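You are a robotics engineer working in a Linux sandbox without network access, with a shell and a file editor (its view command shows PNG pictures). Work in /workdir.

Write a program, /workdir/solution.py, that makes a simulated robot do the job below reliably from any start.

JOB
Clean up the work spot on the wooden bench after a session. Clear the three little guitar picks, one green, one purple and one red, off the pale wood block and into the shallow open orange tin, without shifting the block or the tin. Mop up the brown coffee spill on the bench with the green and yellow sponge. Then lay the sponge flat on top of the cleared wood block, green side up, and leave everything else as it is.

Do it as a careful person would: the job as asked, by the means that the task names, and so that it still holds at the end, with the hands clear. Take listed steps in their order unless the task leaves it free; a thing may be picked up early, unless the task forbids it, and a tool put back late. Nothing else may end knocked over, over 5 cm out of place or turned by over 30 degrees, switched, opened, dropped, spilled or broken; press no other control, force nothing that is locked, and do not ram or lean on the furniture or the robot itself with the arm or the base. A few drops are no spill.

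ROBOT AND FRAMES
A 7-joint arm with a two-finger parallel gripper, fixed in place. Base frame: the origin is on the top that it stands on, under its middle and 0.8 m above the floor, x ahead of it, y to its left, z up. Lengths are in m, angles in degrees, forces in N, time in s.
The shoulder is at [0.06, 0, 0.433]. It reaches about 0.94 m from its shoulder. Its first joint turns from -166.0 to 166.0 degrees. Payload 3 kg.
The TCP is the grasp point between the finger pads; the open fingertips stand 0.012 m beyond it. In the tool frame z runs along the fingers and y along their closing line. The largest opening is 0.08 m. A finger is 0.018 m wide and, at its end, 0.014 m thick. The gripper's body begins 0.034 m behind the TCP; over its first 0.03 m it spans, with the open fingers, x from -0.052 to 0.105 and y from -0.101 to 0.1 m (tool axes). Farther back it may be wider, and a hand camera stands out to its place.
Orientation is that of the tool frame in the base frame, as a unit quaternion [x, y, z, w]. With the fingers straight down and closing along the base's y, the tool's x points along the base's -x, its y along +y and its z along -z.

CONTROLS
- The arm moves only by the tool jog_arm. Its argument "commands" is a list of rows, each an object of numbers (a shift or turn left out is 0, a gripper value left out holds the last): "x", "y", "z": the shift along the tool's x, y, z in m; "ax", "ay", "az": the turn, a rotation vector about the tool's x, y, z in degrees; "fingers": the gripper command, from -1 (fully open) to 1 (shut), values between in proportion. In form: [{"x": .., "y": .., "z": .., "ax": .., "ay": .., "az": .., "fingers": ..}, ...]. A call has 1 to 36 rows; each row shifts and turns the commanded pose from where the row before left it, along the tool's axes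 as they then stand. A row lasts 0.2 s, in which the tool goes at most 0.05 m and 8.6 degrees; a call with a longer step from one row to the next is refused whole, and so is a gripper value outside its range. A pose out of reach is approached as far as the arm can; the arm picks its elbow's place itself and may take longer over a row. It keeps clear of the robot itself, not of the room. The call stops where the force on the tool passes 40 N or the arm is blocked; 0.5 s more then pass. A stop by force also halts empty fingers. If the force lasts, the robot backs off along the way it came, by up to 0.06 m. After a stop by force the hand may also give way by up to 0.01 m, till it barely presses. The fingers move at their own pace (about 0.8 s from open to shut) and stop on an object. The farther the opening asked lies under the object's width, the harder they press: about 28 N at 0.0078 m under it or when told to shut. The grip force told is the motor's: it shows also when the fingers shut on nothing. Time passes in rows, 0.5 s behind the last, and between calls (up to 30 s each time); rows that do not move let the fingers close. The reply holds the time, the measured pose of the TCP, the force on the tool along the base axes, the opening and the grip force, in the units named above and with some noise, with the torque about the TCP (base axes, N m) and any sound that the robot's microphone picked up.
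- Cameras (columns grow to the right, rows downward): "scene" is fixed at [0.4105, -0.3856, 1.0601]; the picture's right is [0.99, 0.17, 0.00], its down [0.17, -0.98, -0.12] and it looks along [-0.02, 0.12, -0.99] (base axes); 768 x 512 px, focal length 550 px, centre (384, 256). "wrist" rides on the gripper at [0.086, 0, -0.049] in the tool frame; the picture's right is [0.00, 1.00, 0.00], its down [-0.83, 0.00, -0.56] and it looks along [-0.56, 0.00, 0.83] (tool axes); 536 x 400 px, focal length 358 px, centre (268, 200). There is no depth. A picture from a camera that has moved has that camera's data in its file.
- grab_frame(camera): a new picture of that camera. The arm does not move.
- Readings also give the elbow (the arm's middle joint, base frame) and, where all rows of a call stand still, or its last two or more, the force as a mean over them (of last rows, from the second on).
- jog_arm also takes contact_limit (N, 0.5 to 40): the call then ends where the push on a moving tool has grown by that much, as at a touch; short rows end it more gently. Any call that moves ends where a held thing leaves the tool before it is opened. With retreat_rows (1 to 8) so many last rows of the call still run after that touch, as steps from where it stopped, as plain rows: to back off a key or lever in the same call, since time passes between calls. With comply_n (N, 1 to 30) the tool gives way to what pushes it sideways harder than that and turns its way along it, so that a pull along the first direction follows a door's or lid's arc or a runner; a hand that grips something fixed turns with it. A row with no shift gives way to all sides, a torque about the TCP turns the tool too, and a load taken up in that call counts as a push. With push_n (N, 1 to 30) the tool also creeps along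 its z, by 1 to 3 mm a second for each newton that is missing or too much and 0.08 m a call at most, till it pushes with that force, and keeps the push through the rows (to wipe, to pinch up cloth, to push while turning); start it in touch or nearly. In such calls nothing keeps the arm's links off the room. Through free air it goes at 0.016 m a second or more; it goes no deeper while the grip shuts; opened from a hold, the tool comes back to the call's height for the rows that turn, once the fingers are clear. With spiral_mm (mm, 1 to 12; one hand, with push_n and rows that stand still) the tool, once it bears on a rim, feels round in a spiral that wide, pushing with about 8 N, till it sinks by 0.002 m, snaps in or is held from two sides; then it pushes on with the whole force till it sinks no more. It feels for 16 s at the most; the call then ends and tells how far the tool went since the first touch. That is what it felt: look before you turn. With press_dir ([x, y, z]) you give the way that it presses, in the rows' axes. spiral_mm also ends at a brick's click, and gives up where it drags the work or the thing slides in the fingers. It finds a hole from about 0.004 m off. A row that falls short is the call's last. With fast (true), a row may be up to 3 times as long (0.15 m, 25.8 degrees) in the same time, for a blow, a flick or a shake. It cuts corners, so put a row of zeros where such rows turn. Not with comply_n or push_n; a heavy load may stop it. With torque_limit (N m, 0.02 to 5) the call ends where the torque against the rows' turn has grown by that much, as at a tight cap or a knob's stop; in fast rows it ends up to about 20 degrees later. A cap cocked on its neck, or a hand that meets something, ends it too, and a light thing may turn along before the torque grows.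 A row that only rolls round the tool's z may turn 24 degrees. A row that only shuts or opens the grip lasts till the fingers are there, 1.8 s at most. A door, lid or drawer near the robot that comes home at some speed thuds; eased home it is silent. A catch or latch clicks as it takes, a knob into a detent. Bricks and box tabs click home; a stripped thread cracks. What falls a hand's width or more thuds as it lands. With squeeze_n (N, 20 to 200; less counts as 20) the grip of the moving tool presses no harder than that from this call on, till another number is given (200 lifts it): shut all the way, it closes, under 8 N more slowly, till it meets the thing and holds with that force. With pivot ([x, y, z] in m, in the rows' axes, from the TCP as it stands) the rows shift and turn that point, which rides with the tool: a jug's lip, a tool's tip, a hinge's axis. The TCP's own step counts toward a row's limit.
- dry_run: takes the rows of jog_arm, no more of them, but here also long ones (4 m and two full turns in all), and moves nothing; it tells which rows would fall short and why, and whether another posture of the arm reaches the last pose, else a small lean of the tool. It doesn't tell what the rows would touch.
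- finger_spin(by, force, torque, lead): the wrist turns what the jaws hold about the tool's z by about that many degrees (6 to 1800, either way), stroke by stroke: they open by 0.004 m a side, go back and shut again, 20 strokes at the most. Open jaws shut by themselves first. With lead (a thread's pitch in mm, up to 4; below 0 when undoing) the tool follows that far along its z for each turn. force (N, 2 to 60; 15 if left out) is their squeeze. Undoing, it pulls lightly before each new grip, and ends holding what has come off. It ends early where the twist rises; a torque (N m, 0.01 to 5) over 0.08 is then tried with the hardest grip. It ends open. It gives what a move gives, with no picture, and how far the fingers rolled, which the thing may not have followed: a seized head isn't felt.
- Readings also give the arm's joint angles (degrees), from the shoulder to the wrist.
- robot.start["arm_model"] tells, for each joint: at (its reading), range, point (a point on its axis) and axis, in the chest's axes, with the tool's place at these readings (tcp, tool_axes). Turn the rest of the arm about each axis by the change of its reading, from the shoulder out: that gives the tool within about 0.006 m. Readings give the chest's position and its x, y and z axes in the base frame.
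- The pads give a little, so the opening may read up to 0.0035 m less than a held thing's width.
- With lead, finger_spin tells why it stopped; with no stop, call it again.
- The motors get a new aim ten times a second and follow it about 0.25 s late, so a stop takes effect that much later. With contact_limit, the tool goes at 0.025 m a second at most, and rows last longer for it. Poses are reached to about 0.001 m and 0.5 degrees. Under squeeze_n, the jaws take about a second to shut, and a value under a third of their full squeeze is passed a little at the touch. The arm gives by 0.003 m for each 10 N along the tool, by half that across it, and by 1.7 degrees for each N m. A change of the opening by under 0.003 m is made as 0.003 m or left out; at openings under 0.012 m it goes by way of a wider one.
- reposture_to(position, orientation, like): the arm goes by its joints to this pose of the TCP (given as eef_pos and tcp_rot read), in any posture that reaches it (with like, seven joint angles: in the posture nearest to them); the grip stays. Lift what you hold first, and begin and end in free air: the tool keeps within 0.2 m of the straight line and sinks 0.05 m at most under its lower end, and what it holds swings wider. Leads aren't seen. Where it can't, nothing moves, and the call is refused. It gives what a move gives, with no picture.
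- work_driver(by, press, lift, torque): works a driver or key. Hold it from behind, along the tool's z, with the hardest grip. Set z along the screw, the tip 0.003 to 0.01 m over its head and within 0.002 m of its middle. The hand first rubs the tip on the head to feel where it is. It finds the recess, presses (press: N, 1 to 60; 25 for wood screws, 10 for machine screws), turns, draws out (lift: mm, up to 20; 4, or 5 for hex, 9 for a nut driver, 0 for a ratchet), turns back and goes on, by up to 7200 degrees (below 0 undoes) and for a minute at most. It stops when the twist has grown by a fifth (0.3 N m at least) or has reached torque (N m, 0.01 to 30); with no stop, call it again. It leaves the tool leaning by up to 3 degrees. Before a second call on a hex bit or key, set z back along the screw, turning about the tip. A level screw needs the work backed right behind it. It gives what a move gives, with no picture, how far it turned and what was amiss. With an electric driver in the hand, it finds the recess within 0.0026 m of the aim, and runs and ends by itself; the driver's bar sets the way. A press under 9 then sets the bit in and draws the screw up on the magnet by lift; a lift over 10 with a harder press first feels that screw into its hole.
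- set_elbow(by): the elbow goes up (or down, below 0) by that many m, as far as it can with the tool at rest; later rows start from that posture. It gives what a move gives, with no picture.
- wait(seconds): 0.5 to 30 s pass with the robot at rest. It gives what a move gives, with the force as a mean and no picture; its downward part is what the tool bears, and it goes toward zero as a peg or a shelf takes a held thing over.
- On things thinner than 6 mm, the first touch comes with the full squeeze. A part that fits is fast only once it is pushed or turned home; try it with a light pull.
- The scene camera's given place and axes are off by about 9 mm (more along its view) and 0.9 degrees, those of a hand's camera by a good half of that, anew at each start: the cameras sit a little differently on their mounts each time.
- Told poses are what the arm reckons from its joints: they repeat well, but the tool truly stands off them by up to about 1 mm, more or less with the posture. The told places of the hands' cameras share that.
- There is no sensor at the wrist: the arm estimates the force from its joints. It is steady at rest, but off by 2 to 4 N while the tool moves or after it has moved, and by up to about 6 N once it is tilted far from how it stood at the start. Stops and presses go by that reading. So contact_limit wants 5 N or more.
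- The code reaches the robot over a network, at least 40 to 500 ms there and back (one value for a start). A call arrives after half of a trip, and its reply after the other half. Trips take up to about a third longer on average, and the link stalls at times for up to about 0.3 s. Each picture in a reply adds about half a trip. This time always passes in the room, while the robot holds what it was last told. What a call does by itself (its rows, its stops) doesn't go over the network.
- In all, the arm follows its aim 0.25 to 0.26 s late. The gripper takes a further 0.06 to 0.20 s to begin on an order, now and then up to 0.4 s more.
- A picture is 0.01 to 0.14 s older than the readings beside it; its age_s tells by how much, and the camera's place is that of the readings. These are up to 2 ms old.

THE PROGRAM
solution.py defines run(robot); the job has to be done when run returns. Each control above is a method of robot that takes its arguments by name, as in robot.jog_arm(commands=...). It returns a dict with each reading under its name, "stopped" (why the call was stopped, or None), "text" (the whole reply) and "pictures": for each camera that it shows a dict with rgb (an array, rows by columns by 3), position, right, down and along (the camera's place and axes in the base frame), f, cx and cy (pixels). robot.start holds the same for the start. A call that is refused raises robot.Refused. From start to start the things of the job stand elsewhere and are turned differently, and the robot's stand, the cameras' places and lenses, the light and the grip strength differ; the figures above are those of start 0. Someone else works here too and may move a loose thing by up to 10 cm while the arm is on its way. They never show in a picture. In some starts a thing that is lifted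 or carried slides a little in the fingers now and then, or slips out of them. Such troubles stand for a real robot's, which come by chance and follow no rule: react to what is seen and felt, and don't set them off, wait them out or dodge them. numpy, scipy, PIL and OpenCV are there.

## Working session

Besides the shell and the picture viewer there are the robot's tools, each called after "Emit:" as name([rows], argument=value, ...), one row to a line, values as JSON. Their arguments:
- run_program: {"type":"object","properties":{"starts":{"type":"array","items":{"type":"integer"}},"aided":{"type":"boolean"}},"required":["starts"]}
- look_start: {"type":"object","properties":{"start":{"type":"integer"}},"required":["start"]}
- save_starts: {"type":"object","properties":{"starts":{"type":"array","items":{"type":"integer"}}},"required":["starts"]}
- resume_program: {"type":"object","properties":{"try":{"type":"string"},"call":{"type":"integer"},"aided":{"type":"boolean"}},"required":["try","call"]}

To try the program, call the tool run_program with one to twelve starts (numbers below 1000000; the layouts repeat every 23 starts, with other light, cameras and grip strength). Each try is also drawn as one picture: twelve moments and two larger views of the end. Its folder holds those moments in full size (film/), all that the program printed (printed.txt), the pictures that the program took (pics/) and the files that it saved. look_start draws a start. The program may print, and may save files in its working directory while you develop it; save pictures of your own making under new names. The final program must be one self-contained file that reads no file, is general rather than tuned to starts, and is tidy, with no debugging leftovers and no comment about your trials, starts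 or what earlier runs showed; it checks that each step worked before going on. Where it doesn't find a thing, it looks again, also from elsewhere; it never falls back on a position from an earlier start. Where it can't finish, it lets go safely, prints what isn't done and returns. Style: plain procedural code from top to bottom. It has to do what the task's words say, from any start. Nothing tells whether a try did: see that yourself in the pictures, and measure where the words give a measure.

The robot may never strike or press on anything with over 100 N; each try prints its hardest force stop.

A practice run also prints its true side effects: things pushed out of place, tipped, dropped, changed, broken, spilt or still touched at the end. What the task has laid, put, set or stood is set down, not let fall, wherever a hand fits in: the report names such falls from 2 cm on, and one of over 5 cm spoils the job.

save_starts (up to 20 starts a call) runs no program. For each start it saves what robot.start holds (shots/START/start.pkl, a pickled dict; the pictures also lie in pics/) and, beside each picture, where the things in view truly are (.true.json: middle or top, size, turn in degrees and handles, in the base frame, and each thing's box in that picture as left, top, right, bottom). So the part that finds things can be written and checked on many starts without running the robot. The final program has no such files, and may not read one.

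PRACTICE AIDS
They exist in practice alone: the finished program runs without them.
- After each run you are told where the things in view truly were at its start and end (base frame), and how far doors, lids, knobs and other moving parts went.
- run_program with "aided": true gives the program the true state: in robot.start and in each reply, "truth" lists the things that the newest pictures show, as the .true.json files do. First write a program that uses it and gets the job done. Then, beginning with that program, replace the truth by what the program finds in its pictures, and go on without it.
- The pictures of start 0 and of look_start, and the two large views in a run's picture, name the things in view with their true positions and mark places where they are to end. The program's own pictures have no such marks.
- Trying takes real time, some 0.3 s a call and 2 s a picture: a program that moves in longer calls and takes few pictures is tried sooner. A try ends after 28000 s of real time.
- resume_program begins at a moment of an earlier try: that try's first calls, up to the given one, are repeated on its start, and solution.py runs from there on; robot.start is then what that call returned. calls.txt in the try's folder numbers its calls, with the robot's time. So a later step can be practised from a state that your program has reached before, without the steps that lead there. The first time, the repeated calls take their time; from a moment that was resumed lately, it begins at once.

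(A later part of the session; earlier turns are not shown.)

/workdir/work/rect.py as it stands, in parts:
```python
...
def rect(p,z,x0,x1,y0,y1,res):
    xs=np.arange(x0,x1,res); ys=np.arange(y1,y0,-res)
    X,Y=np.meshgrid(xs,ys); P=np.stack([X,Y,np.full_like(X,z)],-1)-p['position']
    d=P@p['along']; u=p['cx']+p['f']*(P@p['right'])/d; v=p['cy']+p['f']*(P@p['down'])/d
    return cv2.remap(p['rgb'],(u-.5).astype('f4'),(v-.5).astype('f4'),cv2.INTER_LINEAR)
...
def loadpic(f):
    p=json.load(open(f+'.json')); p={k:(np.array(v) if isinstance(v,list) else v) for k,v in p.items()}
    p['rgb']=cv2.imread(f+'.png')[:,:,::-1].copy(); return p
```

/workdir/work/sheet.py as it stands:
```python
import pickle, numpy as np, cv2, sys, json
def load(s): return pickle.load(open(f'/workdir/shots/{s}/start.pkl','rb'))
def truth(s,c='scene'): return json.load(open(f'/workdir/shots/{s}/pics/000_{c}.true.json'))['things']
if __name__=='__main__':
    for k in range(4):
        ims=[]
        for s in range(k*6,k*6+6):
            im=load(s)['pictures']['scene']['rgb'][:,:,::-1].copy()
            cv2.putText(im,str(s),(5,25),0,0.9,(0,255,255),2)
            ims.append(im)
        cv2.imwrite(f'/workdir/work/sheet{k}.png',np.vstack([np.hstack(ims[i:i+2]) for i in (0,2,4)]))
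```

View /workdir/work/o.png

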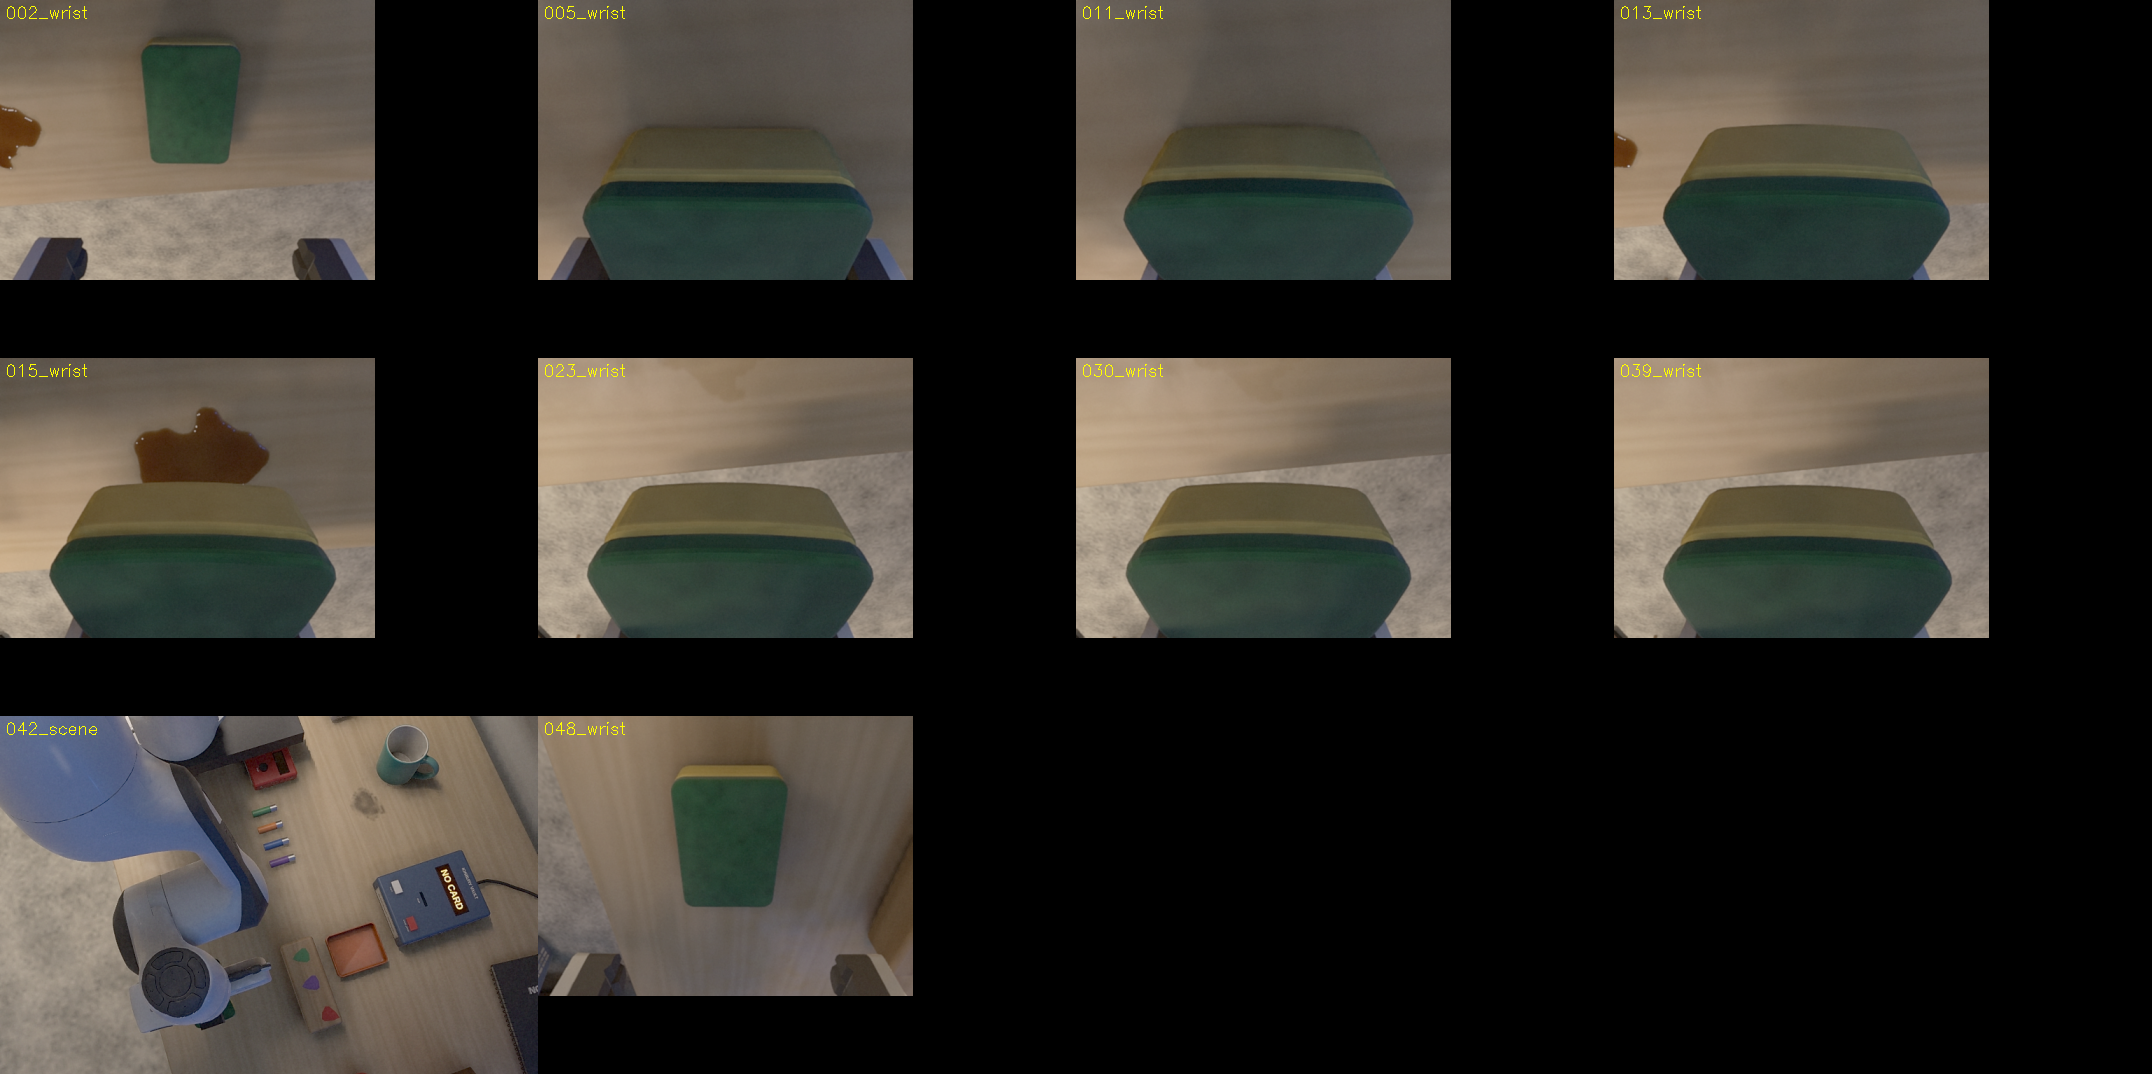

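```bash
cd /workdir/work; python3 - <<'E'
from rect import *
ims=[];ims2=[]
for f in ['000_scene','015_wrist','023_wrist','030_wrist','039_wrist','042_scene']:
    p=loadpic('/workdir/runs/005_start8/pics/'+f)
    im=rect(p,0.0,0.27,0.43,-0.18,-0.02,0.0006)
    g=cv2.GaussianBlur(im.astype('f4'),(0,0),2)+1
    c=np.log(g[...,0]/g[...,2]); m=np.median(c[im.sum(2)>0])
    ims.append((255*(im/255.)**.6).astype('u1')[:,:,::-1]); ims2.append(cv2.cvtColor(np.clip(128+(c-m)*500,0,255).astype('u1'),8))
cv2.imwrite('o.png',np.vstack([np.hstack(ims),np.hstack(ims2)]))
E
```

```text
(no output)
```

View /workdir/work/o.png

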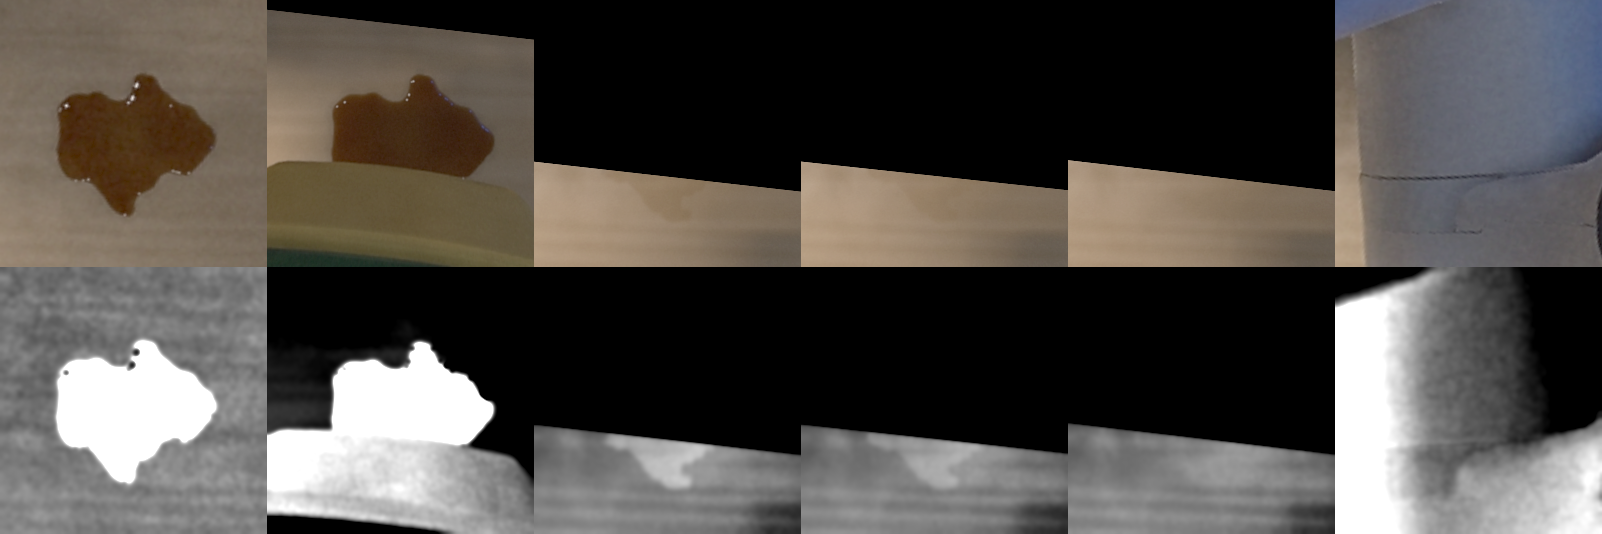

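```bash
cd /workdir; grep -h "held thing" runs/003_start8/printed.txt | head -1 | cut -c100-400; cat > solution.py <<'E'
import numpy as np, json
from scipy.spatial.transform import Rotation as Rot
AX=np.array([0.06,0.0])
H={}
def axes(yaw,lean=(0,0,0)):
    c,s=np.cos(np.radians(yaw)),np.sin(np.radians(yaw))
    return Rot.from_rotvec(np.radians(lean)).as_matrix()@np.array([[c,s,0],[s,-c,0],[0,0,-1.]])
def az(p): return np.degrees(np.arctan2(p[1]-AX[1],p[0]-AX[0]))
def rad(p): return np.hypot(*(np.array(p[:2])-AX))
def rows(p,rho):
    p=np.array(p,float); p0,r0=H['p'],H['rho']
    a=np.array([az(p0),rad(p0),p0[2],r0]); b=np.array([az(p),rad(p),p[2],rho]); d=b-a
    n=max(1,int(np.ceil(np.linalg.norm([np.radians(d[0])*max(a[1],b[1]),d[1],d[2]])/0.04)),int(np.ceil(abs(d[0]+d[3])/15)))
    n=max(n,int(np.ceil(abs(d[0]+d[3])/8)))
    out=[]; P,R=p0,axes(a[0]+a[3])
    for i in range(1,n+1):
        q=a+d*i/n; P1=np.array([AX[0]+q[1]*np.cos(np.radians(q[0])),q[1]*np.sin(np.radians(q[0])),q[2]]); R1=axes(q[0]+q[3])
        out.append(dict(zip(['x','y','z','ax','ay','az'],map(float,[*(R.T@(P1-P)),*Rot.from_matrix(R.T@R1).as_rotvec(degrees=True)])))); P,R=P1,R1
    return out
def go(robot,p,rho):
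    rs=rows(p,rho)
    for i in range(0,len(rs),36): r=robot.jog_arm(commands=rs[i:i+36])
    H['p']=np.array(p,float); H['rho']=rho
    R=Rot.from_quat(r['tcp_rot']).as_matrix()
    print('go',np.round(p,3),rho,'err',np.round((r['eef_pos']-H['p'])*1000,1),np.round(Rot.from_matrix(R@axes(az(p)+rho).T).as_rotvec(degrees=True),2),r['joint angles'],r['stopped'])
def view(robot,t,h,rho,tag):
    yaw=np.radians(az(t)+rho); back=(h-0.078)*0.56/0.83
    p=[t[0]+back*np.cos(yaw),t[1]+back*np.sin(yaw),t[2]+h]
    go(robot,p,rho+az(t)-az(p)); r=robot.grab_frame(camera='wrist'); print('PIC',tag,json.dumps(r['truth']))
def things(r,n): return [t for t in r['truth'] if t['name']==n]
def run(robot):
    T=robot.start; H['p']=np.array(T['eef_pos']); H['rho']=180-az(H['p'])
    b=np.array(things(T,'wood block')[0]['centre']); b[2]=0.046
    s=np.array(things(T,'sponge')[0]['centre']); s[2]=0.032
    go(robot,[b[0],b[1],0.28],180)
    view(robot,b,0.15,180,'block'); view(robot,b,0.11,95,'block'); view(robot,b,0.11,270,'block');  view(robot,b,0.07,225,'block')
    r=robot.grab_frame(camera='scene'); print('PIC scene',json.dumps(r['truth']))
    go(robot,[b[0],b[1],0.18],225)
    tin=things(T,'orange pick tin')+things(r,'orange pick tin')
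    if tin:
        t=np.array(tin[0]['centre']); t[2]=0.02
        view(robot,t,0.14,270 if rad(t)<0.35 else 180,'tin')
    if rad(s)>0.72: s[:2]=AX+(s[:2]-AX)*0.70/rad(s)
    view(robot,s,0.14,270 if rad(s)<0.35 else 180,'sponge')
    r=robot.grab_frame(camera='scene'); print('PIC scene',json.dumps(r['truth']))
    s=np.array(things(T,'sponge')[0]['centre']); s[2]=0.022
    r=robot.dry_run(commands=rows(s,180)); print({k:v for k,v in r.items() if k not in('truth','text')}, r['text'])
E
```

```text
stopped in row 3: the held thing left the tool; the commanded pose is now the measured one []
```

Emit:
run_program(starts=[0,1,5,10,12,14,16,18,19,22], aided=true)

```text
start 0: the program ran to its end; ended at 20 s after 17 calls; force stops 0; side effects: none; picture: runs/006_start0/film.png
truly, at the start (base frame, m): guitar pick middle [0.433, -0.195, 0.046], turned -140.0 degrees; orange pick tin middle [0.309, -0.17, 0.01], turned 140.0 degrees; guitar pick middle [0.463, -0.244, 0.046], turned -45.0 degrees; guitar pick middle [0.499, -0.279, 0.046], turned -45.0 degrees; sponge middle [0.66, -0.528, 0.016]; wood block middle [0.465, -0.242, 0.023], turned -45.0 degrees
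truly, at the end (base frame, m): guitar pick middle [0.499, -0.279, 0.046], turned -45.0 degrees; sponge middle [0.66, -0.528, 0.016]; wood block middle [0.465, -0.242, 0.023], turned -45.0 degrees; egg shaker middle [0.613, -0.362, 0.02], turned -15.0 degrees; metronome tempo weight middle [0.751, -0.352, 0.14], slid to 0.04 (shut 0.0, open 0.075); metronome release switch middle [0.733, -0.37, 0.036], turned to -7.0 degrees (shut -7.0, open 7.0); metronome pendulum middle [0.755, -0.348, 0.047], turned to -0.0 degrees (shut -32.0, open 32.0); metronome middle [0.778, -0.325, 0.11], turned -45.0 degrees; backup drive erase key middle [0.648, -0.179, 0.053], slid to -0.0 (shut 0.0, open 0.002); metronome winding key middle [0.843, -0.363, 0.04], turned to 0.0 degrees (shut 0.0, open 360.0); backup drive copy key middle [0.599, -0.129, 0.053], slid to -0.0 (shut 0.0, open 0.002); backup drive middle [0.665, -0.113, 0.025], turned -45.0 degrees
truly, parts that move: backup drive copy key slides from 0 (shut) to 2 (open) mm: -0 at the start, -0 to -0 on the way, -0 at the end; backup drive erase key slides from 0 (shut) to 2 (open) mm: -0 at the start, -0 to -0 on the way, -0 at the end; metronome tempo weight slides from 0 (shut) to 75 (open) mm: 40 at the start, 40 to 40 on the way, 40 at the end; metronome release switch turns from -7 (shut) to 7 (open) degrees: -7 at the start, -7 to -7 on the way, -7 at the end; metronome pendulum turns from -32 (shut) to 32 (open) degrees: -0 at the start, -0 to -0 on the way, -0 at the end; metronome winding key turns from 0 (shut) to 360 (open) degrees: 0 at the start, 0 to 0 on the way, 0 at the end; cell charger refresh key slides from 0 (shut) to 2 (open) mm: -0 at the start, -0 to -0 on the way, -0 at the end; cell tester test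 key slides from 0 (shut) to 2 (open) mm: -0 at the start, -0 to -0 on the way, -0 at the end
 0.025], "size": [0.13, 0.17, 0.05], "yaw": -45.0, "tilt": 0, "foot_top_z": [0.0, 0.05]}]
PIC scene [{"name": "guitar pick", "centre": [0.499, -0.279, 0.046], "size": [0.026, 0.03, 0.002], "yaw": -45.0, "tilt": 0, "foot_top_z": [0.045, 0.047]}, {"name": "sponge", "centre": [0.66, -0.528, 0.016], "corners": [[0.678, -0.477, 0.003], [0.606, -0.531, 0.017], [0.642, -0.579, 0.003], [0.714, -0.525, 0.003]], "top_z": 0.032}, {"name": "wood block", "centre": [0.465, -0.242, 0.023], "size": [0.16, 0.06, 0.045], "yaw": -45.0, "tilt": 0, "foot_top_z": [0.0, 0.045]}, {"name": "egg shaker", "centre": [0.613, -0.362, 0.02], "size": [0.042, 0.056, 0.039], "yaw": -15.0, "tilt": 0, "foot_top_z": [0.0, 0.039]}, {"name": "metronome tempo weight", "centre": [0.751, -0.352, 0.14], "handles": [[0.75, -0.353, 0.14]], "moves": "slides", "axis": [0.0, 0.0, 1.0], "now": 0.04, "shut_open": [0.0, 0.075]}, {"name": "metronome release switch", "centre": [0.733, -0.37, 0.036], "handles": [[0.731, -0.372, 0.028]], "moves": "turns", "axis": [0.71, -0.71, 0.0], "pivot": [0.734, -0.369, 0.036], "now": -7.0, "shut_open": [-7.0, 7.0]}, {"name": "metronome pendulum", "centre": [0.755, -0.348, 0.047], "moves": "turns", "axis": [0.71, 0.71, 0.0], "pivot": [0.755, -0.348, 0.062], "now": -0.0, "shut_open": [-32.0, 32.0]}, {"name": "metronome", "centre": [0.778, -0.325, 0.11], "size": [0.116, 0.115, 0.22], "yaw": -45.0, "tilt": 0, "foot_top_z": [0.0, 0.22]}, {"name": "backup drive erase key", "centre": [0.648, -0.179, 0.053], "handles": [[0.648, -0.179, 0.056]], "moves": "slides", "axis": [0.0, 0.0, -1.0], "now": -0.0, "shut_open": [0.0, 0.002]}, {"name": "metronome winding key", "centre": [0.843, -0.363, 0.04], "handles":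 [[0.846, -0.366, 0.04]], "moves": "turns", "axis": [-0.71, 0.71, 0.0], "pivot": [0.829, -0.349, 0.04], "now": 0.0, "shut_open": [0.0, 360.0]}, {"name": "backup drive copy key", "centre": [0.599, -0.129, 0.053], "handles": [[0.599, -0.129, 0.056]], "moves": "slides", "axis": [0.0, 0.0, -1.0], "now": -0.0, "shut_open": [0.0, 0.002]}, {"name": "backup drive", "centre": [0.665, -0.113, 0.025], "size": [0.13, 0.17, 0.05], "yaw": -45.0, "tilt": 0, "foot_top_z": [0.0, 0.05]}]
{'stopped': None, 'would fall short': 'row 6 (row 6: the arm is stretched; short by 0.024 m and 0.0 degrees; no clear posture reaches the last pose from here)', 'pictures': {}} would fall short: row 6 (row 6: the arm is stretched; short by 0.024 m and 0.0 degrees; no clear posture reaches the last pose from here)

start 1: the program ran to its end; ended at 22 s after 17 calls; force stops 0; side effects: none; picture: runs/006_start1/film.png
truly, at the start (base frame, m): guitar pick middle [0.387, 0.117, 0.046], turned -139.0 degrees; orange pick tin middle [0.3, 0.278, 0.01], turned 113.0 degrees; guitar pick middle [0.444, 0.128, 0.046], turned 0.0 degrees; guitar pick middle [0.488, 0.14, 0.046], turned -168.0 degrees; sponge middle [0.725, 0.025, 0.016]; wood block middle [0.444, 0.13, 0.023], turned 0.0 degrees; CD case middle [0.267, 0.532, 0.543], turned 0.0 degrees; CD case middle [0.289, 0.535, 0.543], turned 0.0 degrees; CD case middle [0.3, 0.535, 0.543], turned 0.0 degrees; CD case middle [0.311, 0.534, 0.543], turned 0.0 degrees; CD case middle [0.255, 0.534, 0.543], turned 0.0 degrees; CD case middle [0.278, 0.538, 0.543], turned 0.0 degrees; CD case middle [0.333, 0.533, 0.543], turned 0.0 degrees; CD case middle [0.322, 0.535, 0.543], turned 0.0 degrees; CD case middle [0.233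, 0.533, 0.543], turned 0.0 degrees; CD case middle [0.244, 0.535, 0.543], turned 0.0 degrees
truly, at the end (base frame, m): guitar pick middle [0.387, 0.117, 0.046], turned -139.0 degrees; orange pick tin middle [0.3, 0.278, 0.01], turned 113.0 degrees; guitar pick middle [0.444, 0.128, 0.046], turned 0.0 degrees; guitar pick middle [0.488, 0.14, 0.046], turned -168.0 degrees; sponge middle [0.725, 0.025, 0.016]; wood block middle [0.444, 0.13, 0.023], turned 0.0 degrees; egg shaker middle [0.634, 0.15, 0.02], turned 30.0 degrees; metronome tempo weight middle [0.724, 0.255, 0.14], slid to 0.04 (shut 0.0, open 0.075); metronome release switch middle [0.724, 0.229, 0.036], turned to -7.0 degrees (shut -7.0, open 7.0); metronome pendulum middle [0.724, 0.26, 0.047], turned to -0.0 degrees (shut -32.0, open 32.0); metronome middle [0.724, 0.293, 0.11], turned 0.0 degrees; metronome winding key middle [0.797, 0.312, 0.04], turned to 0.0 degrees (shut 0.0, open 360.0); backup drive erase key middle [0.485, 0.332, 0.053], slid to -0.0 (shut 0.0, open 0.002); backup drive copy key middle [0.415, 0.332, 0.053], slid to -0.0 (shut 0.0, open 0.002)
truly, parts that move: backup drive copy key slides from 0 (shut) to 2 (open) mm: -0 at the start, -0 to -0 on the way, -0 at the end; backup drive erase key slides from 0 (shut) to 2 (open) mm: -0 at the start, -0 to -0 on the way, -0 at the end; metronome tempo weight slides from 0 (shut) to 75 (open) mm: 40 at the start, 40 to 40 on the way, 40 at the end; metronome release switch turns from -7 (shut) to 7 (open) degrees: -7 at the start, -7 to -7 on the way, -7 at the end; metronome pendulum turns from -32 (shut) to 32 (open) degrees: -0 at the start, -0 to -0 on the way, -0 at the end; metronome winding key turns from 0 (shut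) to 360 (open) degrees: 0 at the start, 0 to 0 on the way, 0 at the end; cell charger refresh key slides from 0 (shut) to 2 (open) mm: -0 at the start, -0 to -0 on the way, -0 at the end
, "axis": [0.0, 0.0, -1.0], "now": -0.0, "shut_open": [0.0, 0.002]}]
PIC scene [{"name": "guitar pick", "centre": [0.387, 0.117, 0.046], "size": [0.026, 0.03, 0.002], "yaw": -139.0, "tilt": 0, "foot_top_z": [0.045, 0.047]}, {"name": "orange pick tin", "centre": [0.3, 0.278, 0.01], "size": [0.078, 0.095, 0.02], "yaw": 113.0, "tilt": 0, "foot_top_z": [0.0, 0.02]}, {"name": "guitar pick", "centre": [0.444, 0.128, 0.046], "size": [0.026, 0.03, 0.002], "yaw": 0.0, "tilt": 0, "foot_top_z": [0.045, 0.047]}, {"name": "guitar pick", "centre": [0.488, 0.14, 0.046], "size": [0.026, 0.03, 0.002], "yaw": -168.0, "tilt": 0, "foot_top_z": [0.045, 0.047]}, {"name": "sponge", "centre": [0.725, 0.025, 0.016], "corners": [[0.686, 0.063, 0.029], [0.676, 0.004, 0.017], [0.764, -0.013, 0.003], [0.774, 0.046, 0.017]], "top_z": 0.032}, {"name": "wood block", "centre": [0.444, 0.13, 0.023], "size": [0.16, 0.06, 0.045], "yaw": 0.0, "tilt": 0, "foot_top_z": [0.0, 0.045]}, {"name": "egg shaker", "centre": [0.634, 0.15, 0.02], "size": [0.042, 0.056, 0.039], "yaw": 30.0, "tilt": 0, "foot_top_z": [0.0, 0.039]}, {"name": "metronome tempo weight", "centre": [0.724, 0.255, 0.14], "handles": [[0.724, 0.254, 0.14]], "moves": "slides", "axis": [0.0, 0.0, 1.0], "now": 0.04, "shut_open": [0.0, 0.075]}, {"name": "metronome release switch", "centre": [0.724, 0.229, 0.036], "handles": [[0.724, 0.227, 0.028]], "moves": "turns", "axis": [1.0, 0.0, 0.0], "pivot": [0.724, 0.231, 0.036], "now": -7.0, "shut_open": [-7.0, 7.0]}, {"name": "metronome pendulum", "centre": [0.724, 0.26, 0.047], "moves": "turns", "axis": [0.0, 1.0, 0.0], "pivot":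 [0.724, 0.26, 0.062], "now": -0.0, "shut_open": [-32.0, 32.0]}, {"name": "metronome", "centre": [0.724, 0.293, 0.11], "size": [0.116, 0.115, 0.22], "yaw": 0.0, "tilt": 0, "foot_top_z": [0.0, 0.22]}, {"name": "metronome winding key", "centre": [0.797, 0.312, 0.04], "handles": [[0.801, 0.312, 0.04]], "moves": "turns", "axis": [-1.0, 0.0, 0.0], "pivot": [0.777, 0.312, 0.04], "now": 0.0, "shut_open": [0.0, 360.0]}, {"name": "backup drive erase key", "centre": [0.485, 0.332, 0.053], "handles": [[0.485, 0.332, 0.056]], "moves": "slides", "axis": [0.0, 0.0, -1.0], "now": -0.0, "shut_open": [0.0, 0.002]}, {"name": "backup drive copy key", "centre": [0.415, 0.332, 0.053], "handles": [[0.415, 0.332, 0.056]], "moves": "slides", "axis": [0.0, 0.0, -1.0], "now": -0.0, "shut_open": [0.0, 0.002]}]
{'stopped': None, 'every row is in reach': '', 'pictures': {}} every row is in reach

start 5: the program ran to its end; ended at 25 s after 17 calls; force stops 0; side effects: none; picture: runs/006_start5/film.png
truly, at the start (base frame, m): guitar pick middle [0.297, 0.495, 0.046], turned -21.0 degrees; orange pick tin middle [0.21, 0.18, 0.01], turned -149.0 degrees; guitar pick middle [0.326, 0.507, 0.046], turned 45.0 degrees; guitar pick middle [0.361, 0.543, 0.046], turned 45.0 degrees; sponge middle [0.413, 0.39, 0.016]; wood block middle [0.325, 0.508, 0.023], turned 45.0 degrees; rechargeable cell middle [0.135, 0.362, 0.006], turned 45.0 degrees; rechargeable cell middle [0.11, 0.337, 0.006], turned 45.0 degrees; backup drive middle [0.113, 0.665, 0.025], turned 45.0 degrees; rechargeable cell middle [0.084, 0.311, 0.006], turned 45.0 degrees; egg shaker middle [0.445, 0.657, 0.02], turned 75.0 degrees; rechargeable cell middle [0.059, 0.286, 0.006], turned 45.0 degrees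; cell tester test key middle [-0.012, 0.248, 0.031], slid to -0.0 (shut 0.0, open 0.002); metronome release switch middle [0.452, 0.777, 0.036], turned to -7.0 degrees (shut -7.0, open 7.0); metronome pendulum middle [0.431, 0.798, 0.047], turned to -0.0 degrees (shut -32.0, open 32.0); metronome middle [0.408, 0.821, 0.11], turned 45.0 degrees
truly, at the end (base frame, m): guitar pick middle [0.297, 0.495, 0.046], turned -21.0 degrees; orange pick tin middle [0.21, 0.18, 0.01], turned -149.0 degrees; guitar pick middle [0.326, 0.507, 0.046], turned 45.0 degrees; guitar pick middle [0.361, 0.543, 0.046], turned 45.0 degrees; sponge middle [0.413, 0.39, 0.016]; wood block middle [0.325, 0.508, 0.023], turned 45.0 degrees; rechargeable cell middle [0.135, 0.362, 0.006], turned 45.0 degrees; rechargeable cell middle [0.11, 0.337, 0.006], turned 45.0 degrees; egg shaker middle [0.445, 0.657, 0.02], turned 75.0 degrees; rechargeable cell middle [0.084, 0.311, 0.006], turned 45.0 degrees; backup drive copy key middle [0.129, 0.599, 0.053], slid to -0.0 (shut 0.0, open 0.002); backup drive erase key middle [0.179, 0.648, 0.053], slid to -0.0 (shut 0.0, open 0.002); rechargeable cell middle [0.059, 0.286, 0.006], turned 45.0 degrees; backup drive middle [0.113, 0.665, 0.025], turned 45.0 degrees; cell tester test key middle [-0.012, 0.248, 0.031], slid to -0.0 (shut 0.0, open 0.002); metronome release switch middle [0.452, 0.777, 0.036], turned to -7.0 degrees (shut -7.0, open 7.0)
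truly, parts that move: cell tester test key slides from 0 (shut) to 2 (open) mm: -0 at the start, -0 to -0 on the way, -0 at the end; metronome release switch turns from -7 (shut) to 7 (open) degrees: -7 at the start, -7 to -7 on the way, -7 at the end; metronome pendulum turns from -32 (shut) to 32 (open) degrees: -0 at the start, -0 to -0 on the way, -0 at the end; backup drive erase key slides from 0 (shut) to 2 (open) mm: -0 at the start, -0 to -0 on the way, -0 at the end; backup drive copy key slides from 0 (shut) to 2 (open) mm: -0 at the start, -0 to -0 on the way, -0 at the end
_top_z": [0.045, 0.047]}, {"name": "orange pick tin", "centre": [0.21, 0.18, 0.01], "size": [0.078, 0.095, 0.02], "yaw": -149.0, "tilt": 0, "foot_top_z": [0.0, 0.02]}, {"name": "guitar pick", "centre": [0.326, 0.507, 0.046], "size": [0.026, 0.03, 0.002], "yaw": 45.0, "tilt": 0, "foot_top_z": [0.045, 0.047]}, {"name": "guitar pick", "centre": [0.361, 0.543, 0.046], "size": [0.026, 0.03, 0.002], "yaw": 45.0, "tilt": 0, "foot_top_z": [0.045, 0.047]}, {"name": "sponge", "centre": [0.413, 0.39, 0.016], "corners": [[0.391, 0.439, 0.017], [0.359, 0.388, 0.003], [0.435, 0.341, 0.003], [0.467, 0.392, 0.003]], "top_z": 0.032}, {"name": "wood block", "centre": [0.325, 0.508, 0.023], "size": [0.16, 0.06, 0.045], "yaw": 45.0, "tilt": 0, "foot_top_z": [0.0, 0.045]}, {"name": "rechargeable cell", "centre": [0.135, 0.362, 0.006], "size": [0.013, 0.05, 0.013], "yaw": 45.0, "tilt": 0, "foot_top_z": [0.0, 0.013]}, {"name": "rechargeable cell", "centre": [0.11, 0.337, 0.006], "size": [0.013, 0.05, 0.013], "yaw": 45.0, "tilt": 0, "foot_top_z": [0.0, 0.013]}, {"name": "egg shaker", "centre": [0.445, 0.657, 0.02], "size": [0.042, 0.056, 0.039], "yaw": 75.0, "tilt": 0, "foot_top_z": [0.0, 0.039]}, {"name": "rechargeable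 cell", "centre": [0.084, 0.311, 0.006], "size": [0.013, 0.05, 0.013], "yaw": 45.0, "tilt": 0, "foot_top_z": [0.0, 0.013]}, {"name": "backup drive copy key", "centre": [0.129, 0.599, 0.053], "handles": [[0.129, 0.599, 0.056]], "moves": "slides", "axis": [0.0, 0.0, -1.0], "now": -0.0, "shut_open": [0.0, 0.002]}, {"name": "backup drive erase key", "centre": [0.179, 0.648, 0.053], "handles": [[0.179, 0.648, 0.056]], "moves": "slides", "axis": [0.0, 0.0, -1.0], "now": -0.0, "shut_open": [0.0, 0.002]}, {"name": "rechargeable cell", "centre": [0.059, 0.286, 0.006], "size": [0.013, 0.05, 0.013], "yaw": 45.0, "tilt": 0, "foot_top_z": [0.0, 0.013]}, {"name": "backup drive", "centre": [0.113, 0.665, 0.025], "size": [0.13, 0.17, 0.05], "yaw": 45.0, "tilt": 0, "foot_top_z": [0.0, 0.05]}, {"name": "cell tester test key", "centre": [-0.012, 0.248, 0.031], "handles": [[-0.012, 0.248, 0.034]], "moves": "slides", "axis": [0.0, 0.0, -1.0], "now": -0.0, "shut_open": [0.0, 0.002]}, {"name": "metronome release switch", "centre": [0.452, 0.777, 0.036], "handles": [[0.454, 0.775, 0.028]], "moves": "turns", "axis": [0.71, 0.71, 0.0], "pivot": [0.451, 0.778, 0.036], "now": -7.0, "shut_open": [-7.0, 7.0]}]
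{'stopped': None, 'every row is in reach': '', 'pictures': {}} every row is in reach

start 10: the program ran to its end; ended at 21 s after 17 calls; force stops 0; side effects: none; picture: runs/006_start10/film.png
truly, at the start (base frame, m): guitar pick middle [0.375, 0.12, 0.046], turned -135.0 degrees; orange pick tin middle [0.402, 0.304, 0.01], turned -50.0 degrees; guitar pick middle [0.34, 0.085, 0.046], turned -135.0 degrees; guitar pick middle [0.314, 0.08, 0.046], turned 167.0 degrees; sponge middle [0.222, 0.197, 0.016]; wood block middle [0.341, 0.084, 0.023], turned -135.0 degrees
truly, at the end (base frame, m): guitar pick middle [0.375, 0.12, 0.046], turned -135.0 degrees; orange pick tin middle [0.402, 0.304, 0.01], turned -50.0 degrees; guitar pick middle [0.34, 0.085, 0.046], turned -135.0 degrees; guitar pick middle [0.314, 0.08, 0.046], turned 167.0 degrees; sponge middle [0.222, 0.197, 0.016]; wood block middle [0.341, 0.084, 0.023], turned -135.0 degrees; backup drive copy key middle [0.436, -0.033, 0.053], slid to -0.0 (shut 0.0, open 0.002); rechargeable cell middle [0.53, 0.23, 0.006], turned -135.0 degrees; egg shaker middle [0.221, -0.065, 0.02], turned -105.0 degrees; backup drive erase key middle [0.387, -0.083, 0.053], slid to -0.0 (shut 0.0, open 0.002); rechargeable cell middle [0.555, 0.255, 0.006], turned -135.0 degrees; rechargeable cell middle [0.581, 0.28, 0.006], turned -135.0 degrees; backup drive middle [0.453, -0.099, 0.025], turned -135.0 degrees; metronome tempo weight middle [0.231, -0.203, 0.14], slid to 0.04 (shut 0.0, open 0.075); rechargeable cell middle [0.606, 0.306, 0.006], turned -135.0 degrees; metronome release switch middle [0.213, -0.185, 0.036], turned to -7.0 degrees (shut -7.0, open 7.0)
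truly, parts that move: backup drive copy key slides from 0 (shut) to 2 (open) mm: -0 at the start, -0 to -0 on the way, -0 at the end; backup drive erase key slides from 0 (shut) to 2 (open) mm: -0 at the start, -0 to -0 on the way, -0 at the end; metronome tempo weight slides from 0 (shut) to 75 (open) mm: 40 at the start, 40 to 40 on the way, 40 at the end; metronome release switch turns from -7 (shut) to 7 (open) degrees: -7 at the start, -7 to -7 on the way, -7 at the end; metronome pendulum turns from -32 (shut) to 32 (open) degrees: -0 at the start, -0 to -0 on the way, -0 at the end; cell tester test key slides from 0 (shut) to 2 (open) mm: -0 at the start, -0 to -0 on the way, -0 at the end
 [0.314, 0.08, 0.046], "size": [0.026, 0.03, 0.002], "yaw": 167.0, "tilt": 0, "foot_top_z": [0.045, 0.047]}, {"name": "sponge", "centre": [0.222, 0.197, 0.016], "corners": [[0.233, 0.144, 0.003], [0.275, 0.187, 0.003], [0.211, 0.249, 0.017], [0.169, 0.206, 0.003]], "top_z": 0.032}, {"name": "wood block", "centre": [0.341, 0.084, 0.023], "size": [0.16, 0.06, 0.045], "yaw": -135.0, "tilt": 0, "foot_top_z": [0.0, 0.045]}, {"name": "backup drive copy key", "centre": [0.436, -0.033, 0.053], "handles": [[0.436, -0.033, 0.056]], "moves": "slides", "axis": [0.0, 0.0, -1.0], "now": -0.0, "shut_open": [0.0, 0.002]}, {"name": "rechargeable cell", "centre": [0.53, 0.23, 0.006], "size": [0.013, 0.05, 0.013], "yaw": -135.0, "tilt": 0, "foot_top_z": [0.0, 0.013]}, {"name": "egg shaker", "centre": [0.221, -0.065, 0.02], "size": [0.042, 0.056, 0.039], "yaw": -105.0, "tilt": 0, "foot_top_z": [0.0, 0.039]}, {"name": "backup drive erase key", "centre": [0.387, -0.083, 0.053], "handles": [[0.387, -0.083, 0.056]], "moves": "slides", "axis": [0.0, 0.0, -1.0], "now": -0.0, "shut_open": [0.0, 0.002]},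 {"name": "rechargeable cell", "centre": [0.555, 0.255, 0.006], "size": [0.013, 0.05, 0.013], "yaw": -135.0, "tilt": 0, "foot_top_z": [0.0, 0.013]}, {"name": "rechargeable cell", "centre": [0.581, 0.28, 0.006], "size": [0.013, 0.05, 0.013], "yaw": -135.0, "tilt": 0, "foot_top_z": [0.0, 0.013]}, {"name": "backup drive", "centre": [0.453, -0.099, 0.025], "size": [0.13, 0.17, 0.05], "yaw": -135.0, "tilt": 0, "foot_top_z": [0.0, 0.05]}, {"name": "metronome tempo weight", "centre": [0.231, -0.203, 0.14], "handles": [[0.231, -0.202, 0.14]], "moves": "slides", "axis": [0.0, 0.0, 1.0], "now": 0.04, "shut_open": [0.0, 0.075]}, {"name": "rechargeable cell", "centre": [0.606, 0.306, 0.006], "size": [0.013, 0.05, 0.013], "yaw": -135.0, "tilt": 0, "foot_top_z": [0.0, 0.013]}, {"name": "metronome release switch", "centre": [0.213, -0.185, 0.036], "handles": [[0.211, -0.183, 0.028]], "moves": "turns", "axis": [-0.71, -0.71, 0.0], "pivot": [0.214, -0.186, 0.036], "now": -7.0, "shut_open": [-7.0, 7.0]}]
{'stopped': None, 'would fall short': 'row 5, 6, 7, 8, 9, 10, 11, 12 (row 5: joint 4 at its end (1 is at the shoulder); short by 0.004 m and 2.0 degrees; another posture of the arm reaches the last pose)', 'pictures': {}} would fall short: row 5, 6, 7, 8, 9, 10, 11, 12 (row 5: joint 4 at its end (1 is at the shoulder); short by 0.004 m and 2.0 degrees; another posture of the arm reaches the last pose)

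start 12: the program ran to its end; ended at 26 s after 17 calls; force stops 0; side effects: none; picture: runs/006_start12/film.png
truly, at the start (base frame, m): guitar pick middle [0.217, -0.374, 0.046], turned 43.0 degrees; orange pick tin middle [0.399, -0.45, 0.01], turned 128.0 degrees; guitar pick middle [0.177, -0.358, 0.046], turned 135.0 degrees; guitar pick middle [0.135, -0.334, 0.046], turned -52.0 degrees; sponge middle [0.244, -0.127, 0.016]; wood block middle [0.175, -0.359, 0.023], turned 135.0 degrees; backup drive middle [-0.099, -0.453, 0.025], turned 135.0 degrees; egg shaker middle [0.027, -0.239, 0.02], turned 165.0 degrees; mug middle [0.042, -0.679, 0.048], turned 175.0 degrees; rechargeable cell middle [0.321, -0.548, 0.006], turned 135.0 degrees; backup drive cord middle [-0.258, -0.552, 0.034]; rechargeable cell middle [0.347, -0.574, 0.006], turned 135.0 degrees
truly, at the end (base frame, m): guitar pick middle [0.217, -0.374, 0.046], turned 43.0 degrees; orange pick tin middle [0.399, -0.45, 0.01], turned 128.0 degrees; guitar pick middle [0.177, -0.358, 0.046], turned 135.0 degrees; guitar pick middle [0.135, -0.334, 0.046], turned -52.0 degrees; sponge middle [0.244, -0.127, 0.016]; wood block middle [0.175, -0.359, 0.023], turned 135.0 degrees; egg shaker middle [0.027, -0.239, 0.02], turned 165.0 degrees; metronome tempo weight middle [-0.111, -0.249, 0.14], slid to 0.04 (shut 0.0, open 0.075); metronome release switch middle [-0.093, -0.231, 0.036], turned to -7.0 degrees (shut -7.0, open 7.0); metronome pendulum middle [-0.115, -0.253, 0.047], turned to -0.0 degrees (shut -32.0, open 32.0); backup drive copy key middle [-0.033, -0.436, 0.053], slid to -0.0 (shut 0.0, open 0.002); backup drive erase key middle [-0.083, -0.387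, 0.053], slid to -0.0 (shut 0.0, open 0.002); metronome middle [-0.138, -0.276, 0.11], turned 135.0 degrees; rechargeable cell middle [0.321, -0.548, 0.006], turned 135.0 degrees; rechargeable cell middle [0.347, -0.574, 0.006], turned 135.0 degrees
truly, parts that move: cell tester test key slides from 0 (shut) to 2 (open) mm: -0 at the start, -0 to -0 on the way, -0 at the end; metronome release switch turns from -7 (shut) to 7 (open) degrees: -7 at the start, -7 to -7 on the way, -7 at the end; metronome tempo weight slides from 0 (shut) to 75 (open) mm: 40 at the start, 40 to 40 on the way, 40 at the end; metronome pendulum turns from -32 (shut) to 32 (open) degrees: -0 at the start, -0 to -0 on the way, -0 at the end; backup drive copy key slides from 0 (shut) to 2 (open) mm: -0 at the start, -0 to -0 on the way, -0 at the end; backup drive erase key slides from 0 (shut) to 2 (open) mm: -0 at the start, -0 to -0 on the way, -0 at the end
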